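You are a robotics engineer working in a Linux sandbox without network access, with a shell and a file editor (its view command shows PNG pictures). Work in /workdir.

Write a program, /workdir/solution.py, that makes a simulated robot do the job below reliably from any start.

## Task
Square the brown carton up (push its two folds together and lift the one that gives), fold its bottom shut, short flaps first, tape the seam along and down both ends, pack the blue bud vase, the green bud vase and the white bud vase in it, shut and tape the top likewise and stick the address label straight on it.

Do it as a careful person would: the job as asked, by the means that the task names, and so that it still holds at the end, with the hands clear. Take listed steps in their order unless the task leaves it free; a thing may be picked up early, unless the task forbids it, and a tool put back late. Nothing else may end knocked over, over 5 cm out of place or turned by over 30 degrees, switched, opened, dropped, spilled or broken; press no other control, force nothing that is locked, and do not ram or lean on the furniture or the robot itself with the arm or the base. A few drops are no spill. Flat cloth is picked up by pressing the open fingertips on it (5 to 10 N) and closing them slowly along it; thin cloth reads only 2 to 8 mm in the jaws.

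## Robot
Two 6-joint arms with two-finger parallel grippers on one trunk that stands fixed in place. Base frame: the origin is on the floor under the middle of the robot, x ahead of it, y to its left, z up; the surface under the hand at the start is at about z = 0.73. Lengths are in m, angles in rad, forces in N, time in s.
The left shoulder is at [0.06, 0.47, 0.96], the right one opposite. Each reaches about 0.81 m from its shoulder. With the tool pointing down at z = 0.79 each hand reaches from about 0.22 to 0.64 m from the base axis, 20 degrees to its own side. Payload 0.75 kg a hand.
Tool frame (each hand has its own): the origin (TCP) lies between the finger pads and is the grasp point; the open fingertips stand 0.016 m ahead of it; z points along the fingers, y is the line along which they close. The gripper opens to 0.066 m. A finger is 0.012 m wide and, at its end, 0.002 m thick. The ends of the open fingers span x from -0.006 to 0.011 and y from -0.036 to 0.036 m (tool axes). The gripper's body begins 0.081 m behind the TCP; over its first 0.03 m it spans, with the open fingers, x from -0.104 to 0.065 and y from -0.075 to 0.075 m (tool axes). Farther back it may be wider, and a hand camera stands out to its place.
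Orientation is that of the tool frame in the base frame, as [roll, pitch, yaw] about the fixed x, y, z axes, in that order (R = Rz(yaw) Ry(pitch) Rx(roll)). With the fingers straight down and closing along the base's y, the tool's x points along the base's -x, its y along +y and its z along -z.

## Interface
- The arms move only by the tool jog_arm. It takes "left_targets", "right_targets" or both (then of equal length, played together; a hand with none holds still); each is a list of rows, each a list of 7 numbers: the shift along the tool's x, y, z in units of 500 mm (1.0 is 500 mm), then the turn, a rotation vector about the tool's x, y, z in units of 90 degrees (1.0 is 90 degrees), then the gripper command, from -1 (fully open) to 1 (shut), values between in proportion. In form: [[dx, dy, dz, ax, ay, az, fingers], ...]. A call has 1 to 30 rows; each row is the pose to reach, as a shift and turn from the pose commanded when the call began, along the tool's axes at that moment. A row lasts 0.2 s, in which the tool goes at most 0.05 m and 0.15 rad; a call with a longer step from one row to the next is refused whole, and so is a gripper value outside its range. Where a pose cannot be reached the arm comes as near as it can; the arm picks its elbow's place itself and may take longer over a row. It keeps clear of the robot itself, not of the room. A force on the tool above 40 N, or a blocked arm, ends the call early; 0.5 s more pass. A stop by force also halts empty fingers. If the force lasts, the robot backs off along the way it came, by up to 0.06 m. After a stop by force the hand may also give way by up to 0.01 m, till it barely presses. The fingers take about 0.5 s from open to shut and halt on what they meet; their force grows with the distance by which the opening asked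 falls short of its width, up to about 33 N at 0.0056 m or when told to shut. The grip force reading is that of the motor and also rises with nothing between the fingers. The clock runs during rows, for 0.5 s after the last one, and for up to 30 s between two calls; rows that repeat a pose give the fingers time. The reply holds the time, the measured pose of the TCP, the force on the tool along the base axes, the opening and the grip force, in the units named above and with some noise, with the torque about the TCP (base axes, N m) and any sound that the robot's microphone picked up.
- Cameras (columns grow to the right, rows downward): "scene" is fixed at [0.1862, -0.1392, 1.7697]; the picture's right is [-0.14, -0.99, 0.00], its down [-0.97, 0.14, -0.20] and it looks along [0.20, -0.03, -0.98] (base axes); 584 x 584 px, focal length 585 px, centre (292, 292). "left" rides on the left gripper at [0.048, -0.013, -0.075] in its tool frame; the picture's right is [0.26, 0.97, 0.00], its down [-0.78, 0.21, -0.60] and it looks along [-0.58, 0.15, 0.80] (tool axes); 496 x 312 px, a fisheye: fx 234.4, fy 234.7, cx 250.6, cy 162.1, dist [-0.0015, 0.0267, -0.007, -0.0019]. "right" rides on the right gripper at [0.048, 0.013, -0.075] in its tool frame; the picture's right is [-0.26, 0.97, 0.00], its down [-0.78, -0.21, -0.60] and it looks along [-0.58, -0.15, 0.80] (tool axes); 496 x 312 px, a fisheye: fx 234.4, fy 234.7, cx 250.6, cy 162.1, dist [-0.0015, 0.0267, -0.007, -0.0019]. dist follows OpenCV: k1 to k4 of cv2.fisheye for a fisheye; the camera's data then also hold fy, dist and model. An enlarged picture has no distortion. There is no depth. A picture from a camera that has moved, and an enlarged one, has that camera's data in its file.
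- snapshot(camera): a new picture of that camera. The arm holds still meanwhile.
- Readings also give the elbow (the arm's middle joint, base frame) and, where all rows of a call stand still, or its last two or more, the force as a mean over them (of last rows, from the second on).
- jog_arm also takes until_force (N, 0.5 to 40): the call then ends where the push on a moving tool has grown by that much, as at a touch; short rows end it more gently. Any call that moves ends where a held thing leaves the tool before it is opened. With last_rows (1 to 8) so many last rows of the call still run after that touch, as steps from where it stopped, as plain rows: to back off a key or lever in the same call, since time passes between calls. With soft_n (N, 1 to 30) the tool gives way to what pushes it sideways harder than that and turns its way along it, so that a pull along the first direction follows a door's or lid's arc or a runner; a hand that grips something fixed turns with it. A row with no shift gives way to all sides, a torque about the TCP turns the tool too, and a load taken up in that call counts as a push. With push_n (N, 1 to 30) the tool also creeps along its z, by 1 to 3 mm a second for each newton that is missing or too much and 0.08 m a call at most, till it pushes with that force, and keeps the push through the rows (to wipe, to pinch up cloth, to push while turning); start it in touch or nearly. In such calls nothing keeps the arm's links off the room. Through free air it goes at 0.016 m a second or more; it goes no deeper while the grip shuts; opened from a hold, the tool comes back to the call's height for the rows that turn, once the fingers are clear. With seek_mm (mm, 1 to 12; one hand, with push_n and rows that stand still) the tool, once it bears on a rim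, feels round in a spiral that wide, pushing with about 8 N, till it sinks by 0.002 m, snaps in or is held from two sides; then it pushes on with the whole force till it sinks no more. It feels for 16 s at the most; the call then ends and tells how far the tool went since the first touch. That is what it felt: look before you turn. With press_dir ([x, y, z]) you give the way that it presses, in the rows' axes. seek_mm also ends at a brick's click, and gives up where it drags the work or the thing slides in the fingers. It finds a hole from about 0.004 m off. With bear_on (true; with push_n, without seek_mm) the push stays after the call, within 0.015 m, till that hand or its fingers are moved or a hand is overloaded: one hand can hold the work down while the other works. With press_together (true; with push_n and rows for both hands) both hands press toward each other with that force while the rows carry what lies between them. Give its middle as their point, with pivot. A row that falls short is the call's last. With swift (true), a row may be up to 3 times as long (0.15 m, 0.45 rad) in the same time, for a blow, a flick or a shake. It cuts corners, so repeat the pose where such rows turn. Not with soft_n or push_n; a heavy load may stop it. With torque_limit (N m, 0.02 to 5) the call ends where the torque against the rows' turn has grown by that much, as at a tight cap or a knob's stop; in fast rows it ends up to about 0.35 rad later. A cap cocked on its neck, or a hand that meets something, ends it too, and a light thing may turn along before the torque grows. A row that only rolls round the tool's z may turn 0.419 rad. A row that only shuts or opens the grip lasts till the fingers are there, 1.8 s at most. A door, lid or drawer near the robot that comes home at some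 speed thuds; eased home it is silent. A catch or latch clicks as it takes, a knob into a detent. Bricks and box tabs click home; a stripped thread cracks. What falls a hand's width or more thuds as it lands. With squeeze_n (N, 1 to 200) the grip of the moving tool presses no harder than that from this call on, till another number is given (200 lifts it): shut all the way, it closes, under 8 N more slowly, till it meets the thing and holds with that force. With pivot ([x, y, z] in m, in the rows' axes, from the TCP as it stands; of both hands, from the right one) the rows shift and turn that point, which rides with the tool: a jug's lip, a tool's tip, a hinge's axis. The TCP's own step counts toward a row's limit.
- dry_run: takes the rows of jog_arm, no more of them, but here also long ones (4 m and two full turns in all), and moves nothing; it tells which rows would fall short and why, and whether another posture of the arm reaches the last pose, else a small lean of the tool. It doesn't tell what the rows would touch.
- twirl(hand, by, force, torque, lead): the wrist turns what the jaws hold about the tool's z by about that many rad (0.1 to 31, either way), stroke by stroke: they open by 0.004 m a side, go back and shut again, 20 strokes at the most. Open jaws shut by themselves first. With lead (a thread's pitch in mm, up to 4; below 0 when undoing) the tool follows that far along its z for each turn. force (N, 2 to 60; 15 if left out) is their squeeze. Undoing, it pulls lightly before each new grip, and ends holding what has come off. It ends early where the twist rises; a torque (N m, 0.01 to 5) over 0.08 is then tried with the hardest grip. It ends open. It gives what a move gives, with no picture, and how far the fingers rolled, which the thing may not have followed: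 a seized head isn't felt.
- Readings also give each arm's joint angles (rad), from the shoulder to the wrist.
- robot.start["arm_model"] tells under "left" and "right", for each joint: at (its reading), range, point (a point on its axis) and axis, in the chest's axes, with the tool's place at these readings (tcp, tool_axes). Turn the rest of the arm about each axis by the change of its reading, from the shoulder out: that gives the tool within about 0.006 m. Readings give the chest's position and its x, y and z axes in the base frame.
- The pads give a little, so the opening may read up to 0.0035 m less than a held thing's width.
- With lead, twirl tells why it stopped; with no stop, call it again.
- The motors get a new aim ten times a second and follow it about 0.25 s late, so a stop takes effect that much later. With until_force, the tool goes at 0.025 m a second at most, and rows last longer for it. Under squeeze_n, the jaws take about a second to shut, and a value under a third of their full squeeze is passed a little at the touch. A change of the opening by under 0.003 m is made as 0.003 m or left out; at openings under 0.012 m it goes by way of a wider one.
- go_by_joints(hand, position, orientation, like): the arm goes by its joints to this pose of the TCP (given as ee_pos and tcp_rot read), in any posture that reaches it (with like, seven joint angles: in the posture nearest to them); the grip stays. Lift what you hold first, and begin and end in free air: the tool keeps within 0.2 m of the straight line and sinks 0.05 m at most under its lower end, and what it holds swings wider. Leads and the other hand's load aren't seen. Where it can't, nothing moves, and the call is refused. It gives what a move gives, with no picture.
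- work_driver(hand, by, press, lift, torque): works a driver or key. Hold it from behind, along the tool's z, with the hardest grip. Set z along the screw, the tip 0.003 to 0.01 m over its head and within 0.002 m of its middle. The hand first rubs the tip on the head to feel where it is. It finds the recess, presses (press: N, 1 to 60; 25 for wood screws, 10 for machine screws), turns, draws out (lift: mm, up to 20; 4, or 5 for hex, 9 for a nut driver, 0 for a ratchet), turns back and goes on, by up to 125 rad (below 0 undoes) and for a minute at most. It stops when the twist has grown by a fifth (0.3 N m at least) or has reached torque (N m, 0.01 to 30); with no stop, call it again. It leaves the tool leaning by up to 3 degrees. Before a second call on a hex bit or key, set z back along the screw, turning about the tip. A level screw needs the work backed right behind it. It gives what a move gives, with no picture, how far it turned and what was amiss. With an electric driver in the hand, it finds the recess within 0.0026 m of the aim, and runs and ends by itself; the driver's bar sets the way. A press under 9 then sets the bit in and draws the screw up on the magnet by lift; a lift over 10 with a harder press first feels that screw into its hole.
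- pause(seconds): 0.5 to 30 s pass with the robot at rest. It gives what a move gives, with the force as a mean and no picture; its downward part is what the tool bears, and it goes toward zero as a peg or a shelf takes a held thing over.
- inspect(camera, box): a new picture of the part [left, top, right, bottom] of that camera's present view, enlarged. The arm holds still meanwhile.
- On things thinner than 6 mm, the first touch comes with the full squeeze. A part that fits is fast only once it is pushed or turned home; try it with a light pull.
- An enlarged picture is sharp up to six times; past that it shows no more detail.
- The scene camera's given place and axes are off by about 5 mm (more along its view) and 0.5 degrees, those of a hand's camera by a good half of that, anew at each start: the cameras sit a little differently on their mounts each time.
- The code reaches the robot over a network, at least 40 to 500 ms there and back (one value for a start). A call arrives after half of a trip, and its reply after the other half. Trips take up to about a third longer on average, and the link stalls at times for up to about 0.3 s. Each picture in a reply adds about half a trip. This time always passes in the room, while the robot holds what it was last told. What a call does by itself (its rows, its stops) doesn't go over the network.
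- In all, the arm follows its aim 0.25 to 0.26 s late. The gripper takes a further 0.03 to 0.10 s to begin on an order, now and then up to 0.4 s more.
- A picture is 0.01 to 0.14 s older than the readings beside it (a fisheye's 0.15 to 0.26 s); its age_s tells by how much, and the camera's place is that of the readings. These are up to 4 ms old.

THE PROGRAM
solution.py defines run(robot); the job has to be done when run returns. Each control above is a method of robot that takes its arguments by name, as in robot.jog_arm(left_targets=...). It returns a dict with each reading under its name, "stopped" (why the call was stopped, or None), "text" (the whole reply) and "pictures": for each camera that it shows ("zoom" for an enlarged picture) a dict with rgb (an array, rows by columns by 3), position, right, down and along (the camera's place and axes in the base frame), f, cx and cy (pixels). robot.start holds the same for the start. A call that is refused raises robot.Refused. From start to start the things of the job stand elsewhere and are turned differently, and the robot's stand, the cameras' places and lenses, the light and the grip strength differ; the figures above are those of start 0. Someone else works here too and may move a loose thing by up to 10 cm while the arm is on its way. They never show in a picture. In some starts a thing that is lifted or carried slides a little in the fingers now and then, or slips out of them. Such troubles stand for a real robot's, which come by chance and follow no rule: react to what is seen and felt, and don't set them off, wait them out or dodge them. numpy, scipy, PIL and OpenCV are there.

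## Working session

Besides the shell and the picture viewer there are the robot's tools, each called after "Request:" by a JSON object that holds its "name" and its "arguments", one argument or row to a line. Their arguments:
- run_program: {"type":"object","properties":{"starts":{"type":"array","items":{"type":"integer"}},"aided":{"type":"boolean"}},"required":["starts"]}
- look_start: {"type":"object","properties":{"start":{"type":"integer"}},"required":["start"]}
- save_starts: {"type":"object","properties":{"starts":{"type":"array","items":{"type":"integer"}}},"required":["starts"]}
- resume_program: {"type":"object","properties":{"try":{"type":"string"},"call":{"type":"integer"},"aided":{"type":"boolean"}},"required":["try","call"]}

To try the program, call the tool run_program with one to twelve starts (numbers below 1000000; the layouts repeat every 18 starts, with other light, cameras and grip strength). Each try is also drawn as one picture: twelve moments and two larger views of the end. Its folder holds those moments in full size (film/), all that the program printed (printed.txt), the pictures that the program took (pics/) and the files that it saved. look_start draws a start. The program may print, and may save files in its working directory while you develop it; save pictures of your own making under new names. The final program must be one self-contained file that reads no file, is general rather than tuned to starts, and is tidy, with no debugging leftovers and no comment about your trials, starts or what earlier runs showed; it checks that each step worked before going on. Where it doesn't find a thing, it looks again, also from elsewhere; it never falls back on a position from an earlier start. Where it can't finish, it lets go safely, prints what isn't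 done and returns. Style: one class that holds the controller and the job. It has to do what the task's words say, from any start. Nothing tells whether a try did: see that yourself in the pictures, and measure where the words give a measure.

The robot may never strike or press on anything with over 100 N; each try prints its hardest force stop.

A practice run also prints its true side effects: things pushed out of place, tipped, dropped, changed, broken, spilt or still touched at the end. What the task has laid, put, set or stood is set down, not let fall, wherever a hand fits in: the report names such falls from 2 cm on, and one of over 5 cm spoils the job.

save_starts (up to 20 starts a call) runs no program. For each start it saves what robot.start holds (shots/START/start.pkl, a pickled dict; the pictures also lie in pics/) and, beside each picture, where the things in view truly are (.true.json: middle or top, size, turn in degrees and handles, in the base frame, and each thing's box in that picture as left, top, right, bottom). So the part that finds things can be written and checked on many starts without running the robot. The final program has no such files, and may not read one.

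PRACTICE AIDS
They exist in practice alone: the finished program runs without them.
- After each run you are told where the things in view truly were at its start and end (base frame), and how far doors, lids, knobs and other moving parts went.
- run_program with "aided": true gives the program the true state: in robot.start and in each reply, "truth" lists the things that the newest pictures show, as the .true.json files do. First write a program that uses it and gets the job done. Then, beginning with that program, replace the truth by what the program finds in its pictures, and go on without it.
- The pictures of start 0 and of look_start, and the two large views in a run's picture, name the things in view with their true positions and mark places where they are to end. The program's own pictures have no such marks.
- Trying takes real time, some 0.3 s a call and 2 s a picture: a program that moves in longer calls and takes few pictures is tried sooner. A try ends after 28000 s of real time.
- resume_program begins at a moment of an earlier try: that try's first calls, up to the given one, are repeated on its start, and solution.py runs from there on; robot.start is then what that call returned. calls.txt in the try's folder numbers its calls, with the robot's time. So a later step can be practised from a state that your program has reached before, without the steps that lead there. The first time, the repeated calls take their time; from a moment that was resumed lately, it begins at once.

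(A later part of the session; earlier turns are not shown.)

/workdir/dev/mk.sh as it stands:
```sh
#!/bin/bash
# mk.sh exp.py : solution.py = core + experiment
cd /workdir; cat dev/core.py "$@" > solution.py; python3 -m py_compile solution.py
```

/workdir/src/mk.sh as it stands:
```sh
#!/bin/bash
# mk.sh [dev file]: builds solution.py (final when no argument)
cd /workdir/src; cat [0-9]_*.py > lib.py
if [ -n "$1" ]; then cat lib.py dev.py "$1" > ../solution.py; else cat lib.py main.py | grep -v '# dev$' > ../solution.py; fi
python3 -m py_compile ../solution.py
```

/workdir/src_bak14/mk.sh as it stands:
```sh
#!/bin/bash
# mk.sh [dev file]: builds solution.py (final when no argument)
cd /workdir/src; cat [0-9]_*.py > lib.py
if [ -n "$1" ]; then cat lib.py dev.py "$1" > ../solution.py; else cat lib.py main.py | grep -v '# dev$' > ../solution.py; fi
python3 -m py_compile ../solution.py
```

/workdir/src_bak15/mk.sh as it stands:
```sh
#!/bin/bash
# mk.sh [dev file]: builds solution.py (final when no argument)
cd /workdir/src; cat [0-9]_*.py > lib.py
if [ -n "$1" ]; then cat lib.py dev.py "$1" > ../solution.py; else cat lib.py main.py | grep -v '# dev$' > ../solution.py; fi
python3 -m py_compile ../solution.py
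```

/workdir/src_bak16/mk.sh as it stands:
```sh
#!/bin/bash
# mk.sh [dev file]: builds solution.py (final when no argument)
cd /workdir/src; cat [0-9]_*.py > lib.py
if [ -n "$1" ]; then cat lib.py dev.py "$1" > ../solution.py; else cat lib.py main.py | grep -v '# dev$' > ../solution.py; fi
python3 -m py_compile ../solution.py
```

```bash
cd /workdir; ls; ls src; wc -l src/[0-9]_*.py
```

```text
__pycache__
dev
pics
runs
shots
solution.py
src
src_bak1
src_bak10
src_bak11
src_bak12
src_bak13
src_bak14
src_bak15
src_bak16
src_bak2
src_bak3
src_bak4
src_bak5
src_bak6
src_bak7
src_bak8
src_bak9
start0
view
1_base.py
2_models.py
3_vision.py
4_calibration.py
5_moves.py
6_control.py
7_find.py
8_stages.py
9_job.py
dev.py
e1.py
e2.py
e3.py
ed.py
layouts.pkl
legs.pkl
lib.py
main.py
mk.sh
mock.pkl
mock.py
near.pkl
sites.pkl
t1.py
t10.py
t11.py
t12.py
t13.py
t14.py
t15.py
t16.py
t17.py
t18.py
t19.py
t2.py
t20.py
t21.py
t22.py
t23.py
t24.py
t25.py
t26.py
t27.py
t28.py
t29.py
t3.py
t30.py
t31.py
t32.py
t33.py
t34.py
t35.py
t36.py
t37.py
t38.py
t39.py
t4.py
t40.py
t41.py
t42.py
t43.py
t44.py
t45.py
t46.py
t47.py
t48.py
t49.py
t5.py
t50.py
t51.py
t52.py
t53.py
t54.py
t55.py
t56.py
t57.py
t58.py
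t59.py
t6.py
t60.py
t61.py
t62.py
t63.py
t64.py
t65.py
t66.py
t67.py
t68.py
t69.py
t7.py
t70.py
t71.py
t72.py
t73.py
t74.py
t75.py
t76.py
t77.py
t8.py
t9.py
t_util.py
wrap.py
x
   294 src/1_base.py
   151 src/2_models.py
   235 src/3_vision.py
    51 src/4_calibration.py
   445 src/5_moves.py
   315 src/6_control.py
   238 src/7_find.py
   767 src/8_stages.py
   172 src/9_job.py
  2668 total
```

View /workdir/view/a.png

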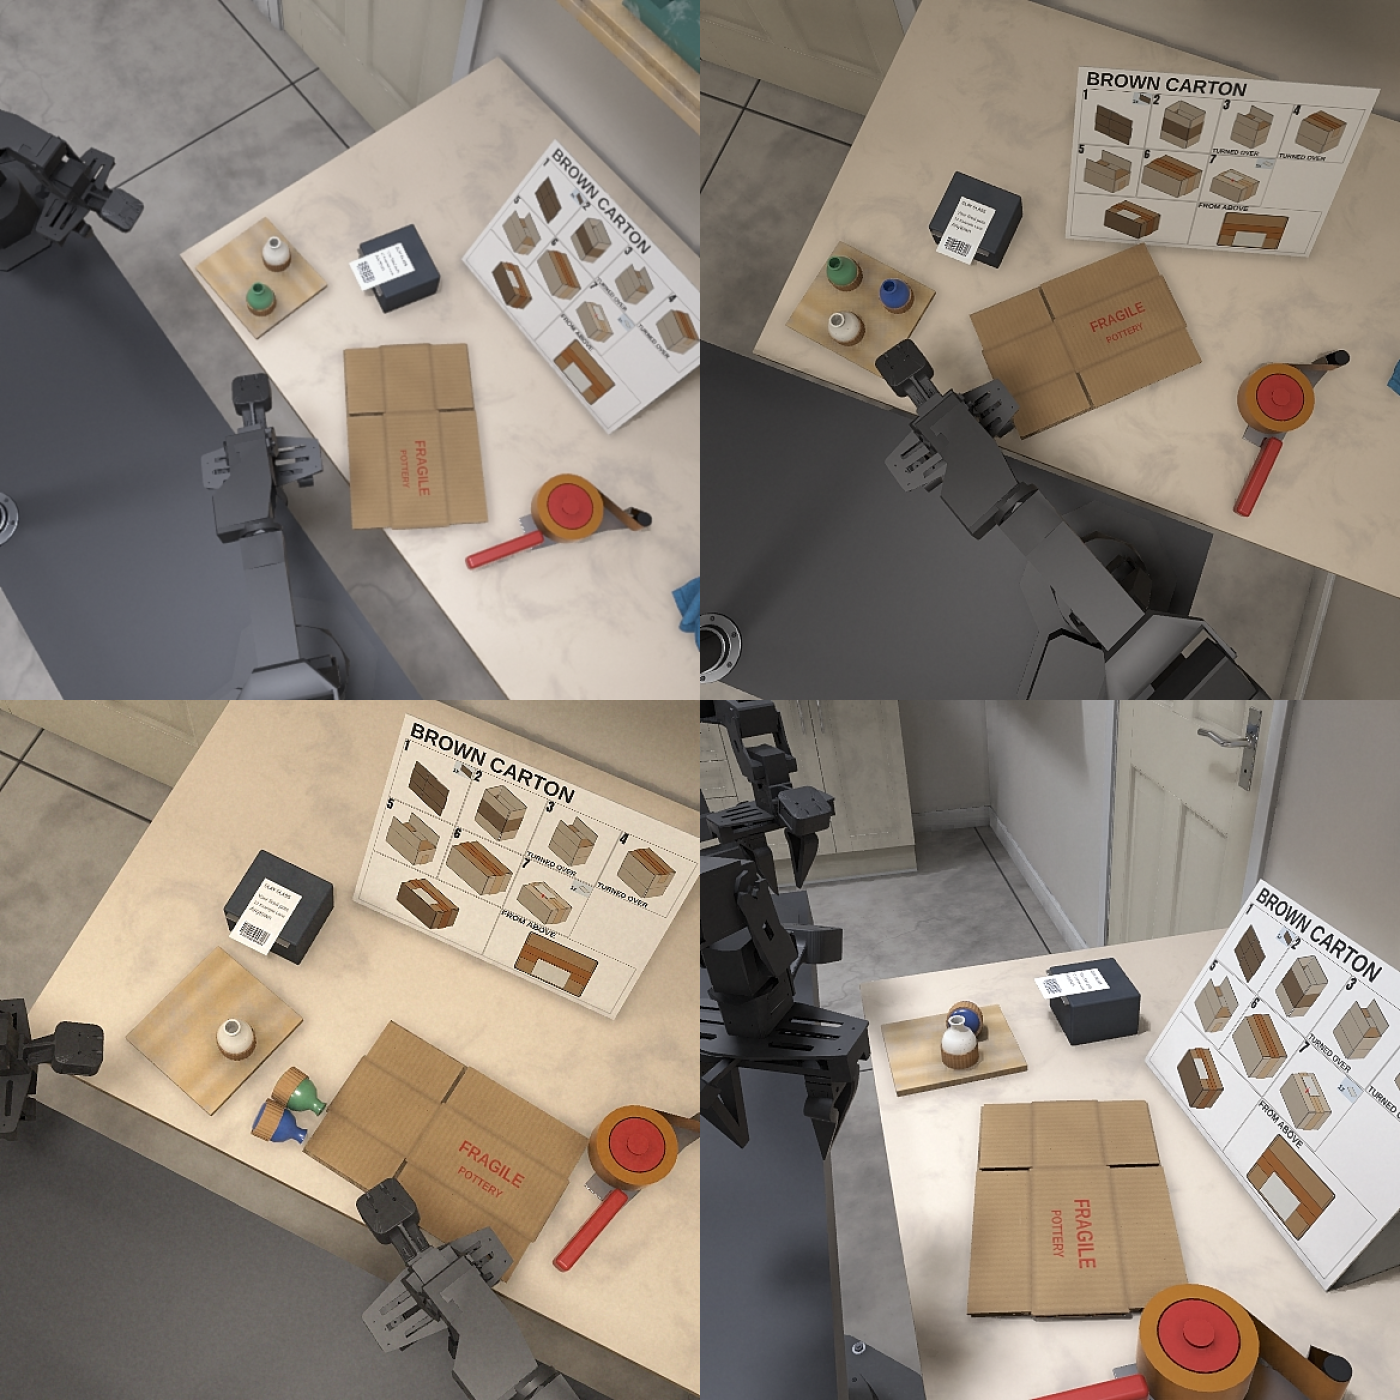

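```bash
cd /workdir/src && ./mk.sh && cd .. && wc solution.py && grep -c "# dev" solution.py; awk 'length>120' solution.py | wc -l; sed -n 1,460p solution.py
```

```text
  2620  16046 132237 solution.py
0
0
"""Squares a flat carton, shuts and tapes its bottom, packs three vases, shuts and tapes its top and labels it.

The carton's frame has its origin in the middle of the carton, x along the seam toward the near end,
y toward the front wall (the right arm's side) and z along the tube.
"""
import itertools
import re
from collections import namedtuple
from contextlib import suppress
from functools import partial

import cv2
import numpy as np
from scipy.optimize import least_squares
from scipy.spatial.transform import Rotation

DEG = np.pi / 180
X, Y, Z = np.eye(3)
SIDES = ('left', 'right')
TABLE = 0.73

# Arms
SIGN = {'left': -1.0, 'right': 1.0}
SHOULDER = {'left': np.array([0.06, 0.47, 0.96]), 'right': np.array([0.06, -0.47, 0.96])}
UPPER_ARM, ELBOW_BEND, FOREARM, HAND = 0.30594, 0.1962, 0.3, 0.1997
JOINT_LOW = np.array([-3.054, -1.815, 0.035, -3.054, -1.8326, -3.054])
JOINT_HIGH = np.array([3.054, 1.2217, 3.1067, 3.054, 2.199, 3.054])
JOINT_FRICTION = np.array([0.003, 0.009, 0.009, 0.0033, 0.0048, 0.004])
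LOAD_FRICTION = np.array([0, 0.487, 0, 0, 0, 0])
JOINT_STIFFNESS = np.array([140.0, 265, 227, 50, 50, 15])
TIP, WIDE = 0.016, 0.066

# Carton: half of its inner length and width, half heights at the long and short hinges, flap and card
HALF_L, HALF_W, LONG_H, SHORT_H, FLAP, CARD = 0.1, 0.065, 0.048, 0.0445, 0.066, 0.0035
FLAT_SKEW = 2 * DEG


# ---------------------------------------------------------------- geometry

def spin(axis, angle):
    """Rotation about a base axis; an array of angles gives an array of rotations."""
    i, j = (axis + 1) % 3, (axis + 2) % 3
    R = np.zeros(np.shape(angle) + (3, 3))
    R[..., axis, axis] = 1
    R[..., i, i] = R[..., j, j] = np.cos(angle)
    R[..., j, i] = np.sin(angle)
    R[..., i, j] = -R[..., j, i]
    return R


def pose(position, R=np.eye(3)):
    T = np.zeros(np.shape(R)[:-2] + (4, 4))
    T[..., :3, :3], T[..., :3, 3], T[..., 3, 3] = R, position, 1
    return T


def level(x, y, z, yaw):
    return pose([x, y, z], spin(2, yaw))


def inverse(T):
    return pose(-T[:3, :3].T @ T[:3, 3], T[:3, :3].T)


def apply(T, points):
    """Points given in the frame T (or in each of an array of frames), in the frame that T is given in."""
    points = np.asarray(points, float)
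    if T.ndim == 2:
        return points @ T[:3, :3].T + T[:3, 3]
    return points @ T[:, :3, :3].transpose(0, 2, 1) + T[:, None, :3, 3]


def shifted(T, offset):
    return pose(T[:3, 3] + offset, T[:3, :3])


def split(waypoint):
    """Pose and push of a waypoint, which is a pose alone or a pose with a force to push with."""
    return waypoint if isinstance(waypoint, tuple) else (waypoint, np.zeros(3))


def carry(T, waypoints):
    """Waypoints given in the frame T, in the frame that T is given in."""
    return [(T @ place, T[:3, :3] @ push) for place, push in map(split, waypoints)]


def raised(waypoint, height):
    return shifted(split(waypoint)[0], height * Z)


def above(side, waypoint, height):
    """The pose from which a hand comes down to a waypoint: higher, and a little nearer to its shoulder."""
    T = split(waypoint)[0]
    return shifted(T, height * (Z + 0.3 * unit((SHOULDER[side] - T[:3, 3]) * [1, 1, 0])))


def twist(vector):
    """The pose for a shift and a rotation vector."""
    return pose(vector[:3], Rotation.from_rotvec(vector[3:]).as_matrix())


def rotation_vector(R):
    return Rotation.from_matrix(R).as_rotvec()


def norm(v):
    return np.linalg.norm(v, axis=-1)


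def unit(v):
    return np.asarray(v, float) / (norm(v)[..., None] + 1e-12)


def wrap(angle):
    return (angle + np.pi) % (2 * np.pi) - np.pi


def bearing(v):
    return np.arctan2(v[1], v[0])


def toward(heading):
    return np.array([np.cos(heading), np.sin(heading), 0.0])


def apart(A, B):
    """Distance and angle between two poses."""
    return norm(A[:3, 3] - B[:3, 3]), np.arccos(np.clip((np.sum(A[:3, :3] * B[:3, :3]) - 1) / 2, -1, 1))


def between(A, B, count):
    """So many poses on the straight way from A to B, B being the last."""
    parts = np.arange(1, count + 1)[:, None] / count
    turns = Rotation.from_rotvec(parts * rotation_vector(A[:3, :3].T @ B[:3, :3])).as_matrix()
    return list(pose(A[:3, 3] + parts * (B[:3, 3] - A[:3, 3]), A[:3, :3] @ turns))


def filled(waypoints):
    """The poses of waypoints, with more on the straight ways between them."""
    poses = [split(waypoint)[0] for waypoint in waypoints]
    found = poses[:1]
    for A, B in zip(poses, poses[1:]):
        found += between(A, B, 1 + int(np.divide(apart(A, B), (0.04, 0.15)).max()))
    return found


def tool(heading, pitch, roll=0.0):
    """Orientation of a tool that points to a heading, pitch degrees below level; at roll 0 its camera is under it."""
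    return spin(2, heading) @ spin(1, (90 + pitch) * DEG) @ spin(2, roll * DEG)


def tip_at(point, R, x=0.003, y=0.0):
    """Tool pose that brings the spot (x, y) of the fingers' end to a point."""
    return pose(np.asarray(point) - R @ [x, y, TIP], R)


def tip_of(T, x=0.003, y=0.0):
    return apply(T, [x, y, TIP])


# ---------------------------------------------------------------- kinematics

def chain(side, q):
    """Tool pose, elbow, wrist and joint axes of a posture, or of an array of postures."""
    s, q = SIGN[side], np.asarray(q).T
    waist = spin(2, s * q[0])
    elbow = SHOULDER[side] + (waist @ spin(1, q[1] + ELBOW_BEND))[..., 2] * UPPER_ARM
    fore = waist @ spin(1, q[1] + q[2])
    wrist = elbow + fore[..., 2] * FOREARM
    rolled = fore @ spin(2, s * q[3])
    R = rolled @ spin(1, q[4]) @ spin(2, s * q[5])
    axes = [s * waist[..., 2], waist[..., 1], waist[..., 1], s * fore[..., 2], rolled[..., 1], s * R[..., 2]]
    return pose(wrist + R[..., 2] * HAND, R), elbow, wrist, np.array(axes)


def forward(side, q):
    return chain(side, q)[0]


def postures(side, T):
    """The joint angles that give a tool pose: with the wrist bent either way, or none."""
    wrist = T[:3, 3] - HAND * T[:3, 2] - SHOULDER[side]
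    cosine = (wrist @ wrist - UPPER_ARM ** 2 - FOREARM ** 2) / (2 * UPPER_ARM * FOREARM)
    if abs(cosine) > 0.975:
        return []
    s, waist, bend = SIGN[side], bearing(wrist), np.arccos(cosine)
    shoulder = (np.arctan2(norm(wrist[:2]), wrist[2]) - ELBOW_BEND
                - np.arctan2(FOREARM * np.sin(bend), UPPER_ARM + FOREARM * cosine))
    M = (spin(2, waist) @ spin(1, shoulder + bend + ELBOW_BEND)).T @ T[:3, :3]
    a, b, c = np.arctan2(M[1, 2], M[0, 2]), np.arccos(np.clip(M[2, 2], -1, 1)), np.arctan2(M[2, 1], -M[2, 0])
    arm = [s * waist, shoulder, bend + ELBOW_BEND]
    return [np.array(arm + [s * a, b, s * c]), np.array(arm + [s * wrap(a + np.pi), -b, s * wrap(c + np.pi)])]


def within_reach(side, T):
    """A pose, drawn toward the shoulder if it lies a little beyond the arm's reach."""
    wrist = T[:3, 3] - HAND * T[:3, 2] - SHOULDER[side]
    return shifted(T, -unit(wrist) * np.clip(norm(wrist) - 0.598, 0, 0.025))


def give(side, q, force, load):
    """How far the soft joints yield to the arm's weight, to a push with that force and to a load (mass, centre)."""
    T, elbow, wrist, axes = chain(side, q)
    pivots = np.array([SHOULDER[side], SHOULDER[side], elbow, wrist, wrist, wrist])
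    upper, fore, hand = elbow - SHOULDER[side], wrist - elbow, T[:3, 3] - wrist
    arms = np.array([0 * Z, 0.059 * upper + 0.046 * fore + 0.012 * hand, 0.019 * fore + 0.008 * hand,
                     0.055 * hand, 0.04 * hand, 0 * Z])
    moments = np.cross(T[:3, 3] - pivots, force) + np.cross(apply(T, load[1]) - pivots, 9.81 * load[0] * Z)
    return np.sum(axes * (np.cross(arms, Z) + moments / JOINT_STIFFNESS[:, None]), axis=1)


def grid(*ranges):
    return np.array(list(itertools.product(*ranges)), float)


def hand_points(side, opening):
    """Points on the outside of a hand, in its tool frame."""
    half = 500 * opening
    fingers = [grid((back, 0, front), (-y - half, -half, half, y + half), [z])
               for back, front, y, z in ((-1, 7, 2, 16), (-10, 12, 10, 0), (-19, 19, 24, -24), (-28, 28, 32, -50))]
    rail = [grid((-20, 0, 20), (-76, -52, 52, 76), (-70, -98)), grid((-40, 30), (-26, 0, 26), (-70, -98))]
    camera = grid((42, 65), (4 * SIGN[side], 24 * SIGN[side]), (-68, -92))
    housing = grid((-112, -92, -72, -50), (-28, 0, 28), (-94, -134))
    wrist = grid((-32, 0, 32), (-32, 0, 32), (-134, -165, -200, -230))
    return np.vstack(fingers + rail + [camera, housing, wrist]) / 1000


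HAND_BALLS = np.array([[0, 0, -0.025], [0, -0.045, -0.085], [0, 0.045, -0.085], [-0.08, 0, -0.114],
                       [0.053, 0, -0.08], [0, 0, -0.14], [0, 0, -0.2]])
BALL_RADII = np.array([0.045, 0.045, 0.045, 0.047, 0.03, 0.05, 0.05] + [0.05] * 5 + [0.06] * 4)


def arm_balls(side, q):
    """Centres of the balls that cover an arm, for an array of postures."""
    T, elbow, wrist, _ = chain(side, q)
    fore = [wrist + (elbow - wrist) * part for part in (0.2, 0.4, 0.6, 0.8, 1.0)]
    upper = [elbow + (SHOULDER[side] - elbow) * part for part in (0.25, 0.5, 0.75, 1.0)]
    return np.concatenate([apply(T, HAND_BALLS), np.stack(fore + upper, axis=1)], axis=1)


def block_distance(block, points):
    """Distance of points from a block (pose, half sizes, or radius and half height); negative inside it."""
    local = (points - block[0][:3, 3]) @ block[0][:3, :3]
    if len(block[1]) == 2:
        local = np.stack([norm(local[..., :2]), local[..., 2]], axis=-1)
    over = np.abs(local) - block[1]
    return norm(np.maximum(over, 0)) + np.minimum(over.max(axis=-1), 0)


def follow(side, q, poses):
    """Postures for a row of poses, each the nearest to the one before; None if a pose is out of reach."""
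    found = []
    for T in poses:
        options = postures(side, T)
        if not options:
            return None
        for option in options:
            option[3::2] = q[3::2] + wrap(option[3::2] - q[3::2])
        q = options[np.abs(np.array(options) - q).sum(axis=1).argmin()]
        found.append(q)
    return np.array(found)


def ease(qs):
    """How far (rad) postures stay from the joints' ends, from a straight arm and from a straight wrist."""
    if qs is None:
        return -1.0
    qs = np.atleast_2d(qs)
    flipped = np.ptp(np.sign(qs[:, 4])) > 0
    return min((qs - JOINT_LOW).min(), (JOINT_HIGH - qs).min(), qs[:, 2].min() - 0.55,
               -0.1 if flipped else np.abs(qs[:, 4]).min() - 0.08)


def easiest(side, waypoints):
    """The postures that take an arm through waypoints with the most ease; None if there are none."""
    poses = [split(waypoint)[0] for waypoint in waypoints]
    ways = [follow(side, q, poses) for q in postures(side, poses[0])]
    ways = [qs for qs in ways if qs is not None]
    return max(ways, key=lambda qs: min(ease(qs), 0.3) + 0.01 * np.sign(qs[0, 4])) if ways else None


def room(side, qs, blocks, points):
    """Distance of an arm, whose hand has these points, from each block (rows) in each posture (columns)."""
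    hand, balls = apply(forward(side, qs), points), arm_balls(side, qs)[:, 6:-3]
    return np.array([np.minimum(block_distance(block, hand).min(axis=1),
                                (block_distance(block, balls) - BALL_RADII[6:-3]).min(axis=1)) for block in blocks])


def arm_gap(left, right):
    """Distance between the arms for each pair of postures."""
    spans = norm(arm_balls('left', left)[:, :, None] - arm_balls('right', right)[:, None])
    return (spans - BALL_RADII - BALL_RADII[:, None]).min(axis=(1, 2))


# ---------------------------------------------------------------- shapes of the things, each a list of convex solids

CUBE = grid((0, 1), (0, 1), (0, 1))
RING = np.array([toward(angle) for angle in np.arange(20) * np.pi / 10])
VASE_RADIUS, BOARD_TOP, LABEL_Z = 0.0265, TABLE + 0.012, TABLE + 0.075
LABEL_HALF = np.array([0.051, 0.03, 0.0001])
BOARD_HALF, FEEDER_HALF = np.array([0.095, 0.085, 0.006]), np.array([0.06, 0.06, 0.0375])
GUN_Z = TABLE + 0.029
GUN_HUB, GUN_HANDLE = np.array([-0.106, 0.06, 0.0]), np.array([-0.227, 0.033, 0.0])
HANDLE_END = np.array([-0.255, 0.0335, 0.0])
GUN_MASS, GUN_CENTRE = 0.4, np.array([-0.11, 0.04, 0.0])


def brick(centre, half):
    return np.asarray(centre) + (2 * CUBE - 1) * half


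def drum(centre, *rings):
    """A round solid through the rings (radius, height)."""
    return np.vstack([centre + RING * radius + Z * height for radius, height in rings])


def placed(T, solids):
    return [apply(T, solid) for solid in solids]


def carton(skew, upper, lower):
    """Walls and flaps in the carton's frame; the flaps' angles, inward, go near, front, far, back."""
    u, v = X * HALF_L, toward(skew) * HALF_W
    corners, solids = [u - v, u + v, v - u, -u - v, u - v], []
    for k in range(4):
        start, edge, height = corners[k], corners[k + 1] - corners[k], LONG_H if k % 2 else SHORT_H
        along = edge / np.hypot(edge[0], edge[1])
        out = np.array([along[1], -along[0], 0])
        solids.append(start - Z * height + CUBE @ [edge, 2 * height * Z, out * CARD])
        for up, angle in ((Z, upper[k]), (-Z, lower[k])):
            reach, face = up * np.cos(angle) - out * np.sin(angle), out * np.cos(angle) + up * np.sin(angle)
            hinge = start + along * 0.004 + (out - face) * CARD / 2 + up * height
            solids.append(hinge + CUBE @ [edge - along * 0.008, reach * FLAP, face * CARD])
    return solids


def lying(x, y, yaw, skew):
    """Frame of a carton that lies on a long wall; its upper flaps are those toward the robot."""
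    return pose([x, y, TABLE + CARD + HALF_W * np.sin(skew)], spin(2, yaw) @ spin(0, np.pi / 2))


FLAT_CARTON = carton(FLAT_SKEW, np.zeros(4), np.zeros(4))


def flat_shape(p):
    return placed(lying(*p, FLAT_SKEW), FLAT_CARTON)


def tube_shape(p, shut):
    return placed(lying(*p), carton(p[3], np.zeros(4), np.full(4, np.pi / 2 * shut)))


def standing(p, upright):
    """Frame of a carton (x, y, yaw) that stands on its shut bottom, or else on the edges of its open top flaps."""
    return level(p[0], p[1], TABLE + LONG_H + (CARD / 2 if upright else FLAP), p[2])


def box_shape(p, upright):
    """A standing carton: x, y, yaw, skew and the angles of its four upper flaps."""
    return placed(standing(p, upright), carton(p[3], p[4:8], np.full(4, np.pi / 2 * upright)))


def board_shape(p):
    return placed(level(p[0], p[1], TABLE + BOARD_HALF[2], p[2]), [brick(0 * Z, BOARD_HALF)])


def feeder_shape(p):
    return placed(level(p[0], p[1], (TABLE + LABEL_Z) / 2, p[2]), [brick(0 * Z, FEEDER_HALF)])


def label_shape(p, height=LABEL_Z):
    return placed(level(p[0], p[1], height, p[2]), [brick(0 * Z, LABEL_HALF)])


def held_label_shape(p):
    """The free part of a label that the hand holds: place and yaw of its far end, its lean and that end's height."""
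    return placed(level(p[0], p[1], p[4], p[2]) @ pose(0 * Z, spin(1, p[3])),
                  [brick(-0.034 * X, LABEL_HALF * [2 / 3, 1, 1])])


# The red parts of the tape gun. Its frame lies in the roller, x toward the nose, z out of the hub.
GUN_RED = [drum(GUN_HUB, (0.037, 0.0235), (0.037, 0.0245)),
           np.vstack([GUN_HANDLE + octant * ([0.0575, 0.0035, 0.009] + 0.007 * unit(CUBE[1:7]))
                      for octant in 2 * CUBE - 1])]
# Where it lies the wrong way up, its plate hides most of the hub, and the handle sinks to the table.
GUN_BACK = [np.maximum(GUN_RED[0] * [1, 1, -1], [-1, 0.073, -1]), np.minimum(GUN_RED[1] + 0.008 * Z, [-0.174, 1, 1])]
GUN_ROLL = drum(GUN_HUB, (0.055, -0.024), (0.055, 0.024))
# The ways the gun can lie: red side up or down, or on edge on its roll or its roller. With each: its frame over the
# table, what shows of its red parts and of its roll, and how far above the handle's end the hand takes it.
Lie = namedtuple('Lie', 'frame red roll rise')
GUN_LIES = [Lie(pose(0.029 * Z), GUN_RED, GUN_ROLL, 0.003),
            Lie(pose(0.029 * Z, spin(0, np.pi)), GUN_BACK, np.maximum(GUN_ROLL, [-1, 0.073, -1]), -0.005),
            Lie(pose(0.152 * Z, spin(1, -23 * DEG) @ spin(0, -np.pi / 2)), GUN_RED[1:], GUN_ROLL, 0.002),
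            Lie(pose(0.012 * Z, spin(1, -7 * DEG) @ spin(0, np.pi / 2)), GUN_RED[1:], GUN_ROLL, 0.009)]
FACE_UP, FACE_DOWN, ON_ROLL, ON_ROLLER = range(4)


def gun_frame(p, lie=FACE_UP):
    return level(p[0], p[1], TABLE, p[2]) @ GUN_LIES[lie].frame


def gun_shape(p, lie=FACE_UP):
    return placed(gun_frame(p, lie), GUN_LIES[lie].red)


def roll_shape(p, lie):
    return placed(gun_frame(p, lie), [GUN_LIES[lie].roll])


GLAZE = [drum(0 * Z, (0.0215, 0.025), (0.0232, 0.032), (0.0208, 0.042), (0.0143, 0.051), (0.008, 0.056)),
         drum(0 * Z, (0.0088, 0.056), (0.0088, 0.064)), drum(0 * Z, (0.0112, 0.0685), (0.0112, 0.07))]


def vase_shape(foot, colour):
    """The glazed part of a vase, above its brown sleeve. The darker the glaze, the more edge is lost in gloss."""
    swell = {'blue': 1.0, 'green': 1.035, 'white': 1.095}[colour]
    return [solid * [swell, swell, 1] + foot for solid in GLAZE]


def vase_blocks(foot):
    return [(pose(foot + 0.022 * Z), (VASE_RADIUS, 0.022)), (pose(foot + 0.055 * Z), (0.014, 0.015))]


def board_blocks(p):
    return [(level(p[0], p[1], TABLE + BOARD_HALF[2], p[2]), BOARD_HALF)]


def feeder_blocks(p):
    frame = level(p[0], p[1], LABEL_Z, p[2])
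    return [(frame @ pose([0.032, 0, -FEEDER_HALF[2]]), FEEDER_HALF),
            (frame @ pose(-0.009 * Z), LABEL_HALF + 0.009 * Z)]


def gun_blocks(p, lie=FACE_UP):
    frame = gun_frame(p, lie)
    return [(frame @ pose(GUN_HUB), (0.056, 0.03)), (frame @ pose([-0.22, 0.03, 0]), (0.075, 0.018, 0.03)),
            (frame @ pose([-0.03, 0.01, 0]), (0.045, 0.028, 0.03))]


def carton_blocks(solids, frame):
    """A block round the carton's solids, along the axes of a frame."""
    corners = apply(inverse(frame), np.vstack(solids))
    return [(frame @ pose((corners.min(axis=0) + corners.max(axis=0)) / 2), np.ptp(corners, axis=0) / 2)]


# ---------------------------------------------------------------- pictures

def project(view, points):
    d = points - view['position']
    x, y, z = d @ view['right'], d @ view['down'], d @ view['along']
    if view.get('model') == 'fisheye':
        r = np.hypot(x, y) + 1e-12
        angle = np.arctan2(r, z)
        scale = angle * np.polyval([*view['dist'][::-1], 1], np.minimum(angle, 1.3) ** 2) / r
    else:
        scale = 1 / np.maximum(z, 1e-3)
    return np.stack([view['cx'] + view['f'] * x * scale, view['cy'] + view.get('fy', view['f']) * y * scale], axis=-1)


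def moved(view, T):
```

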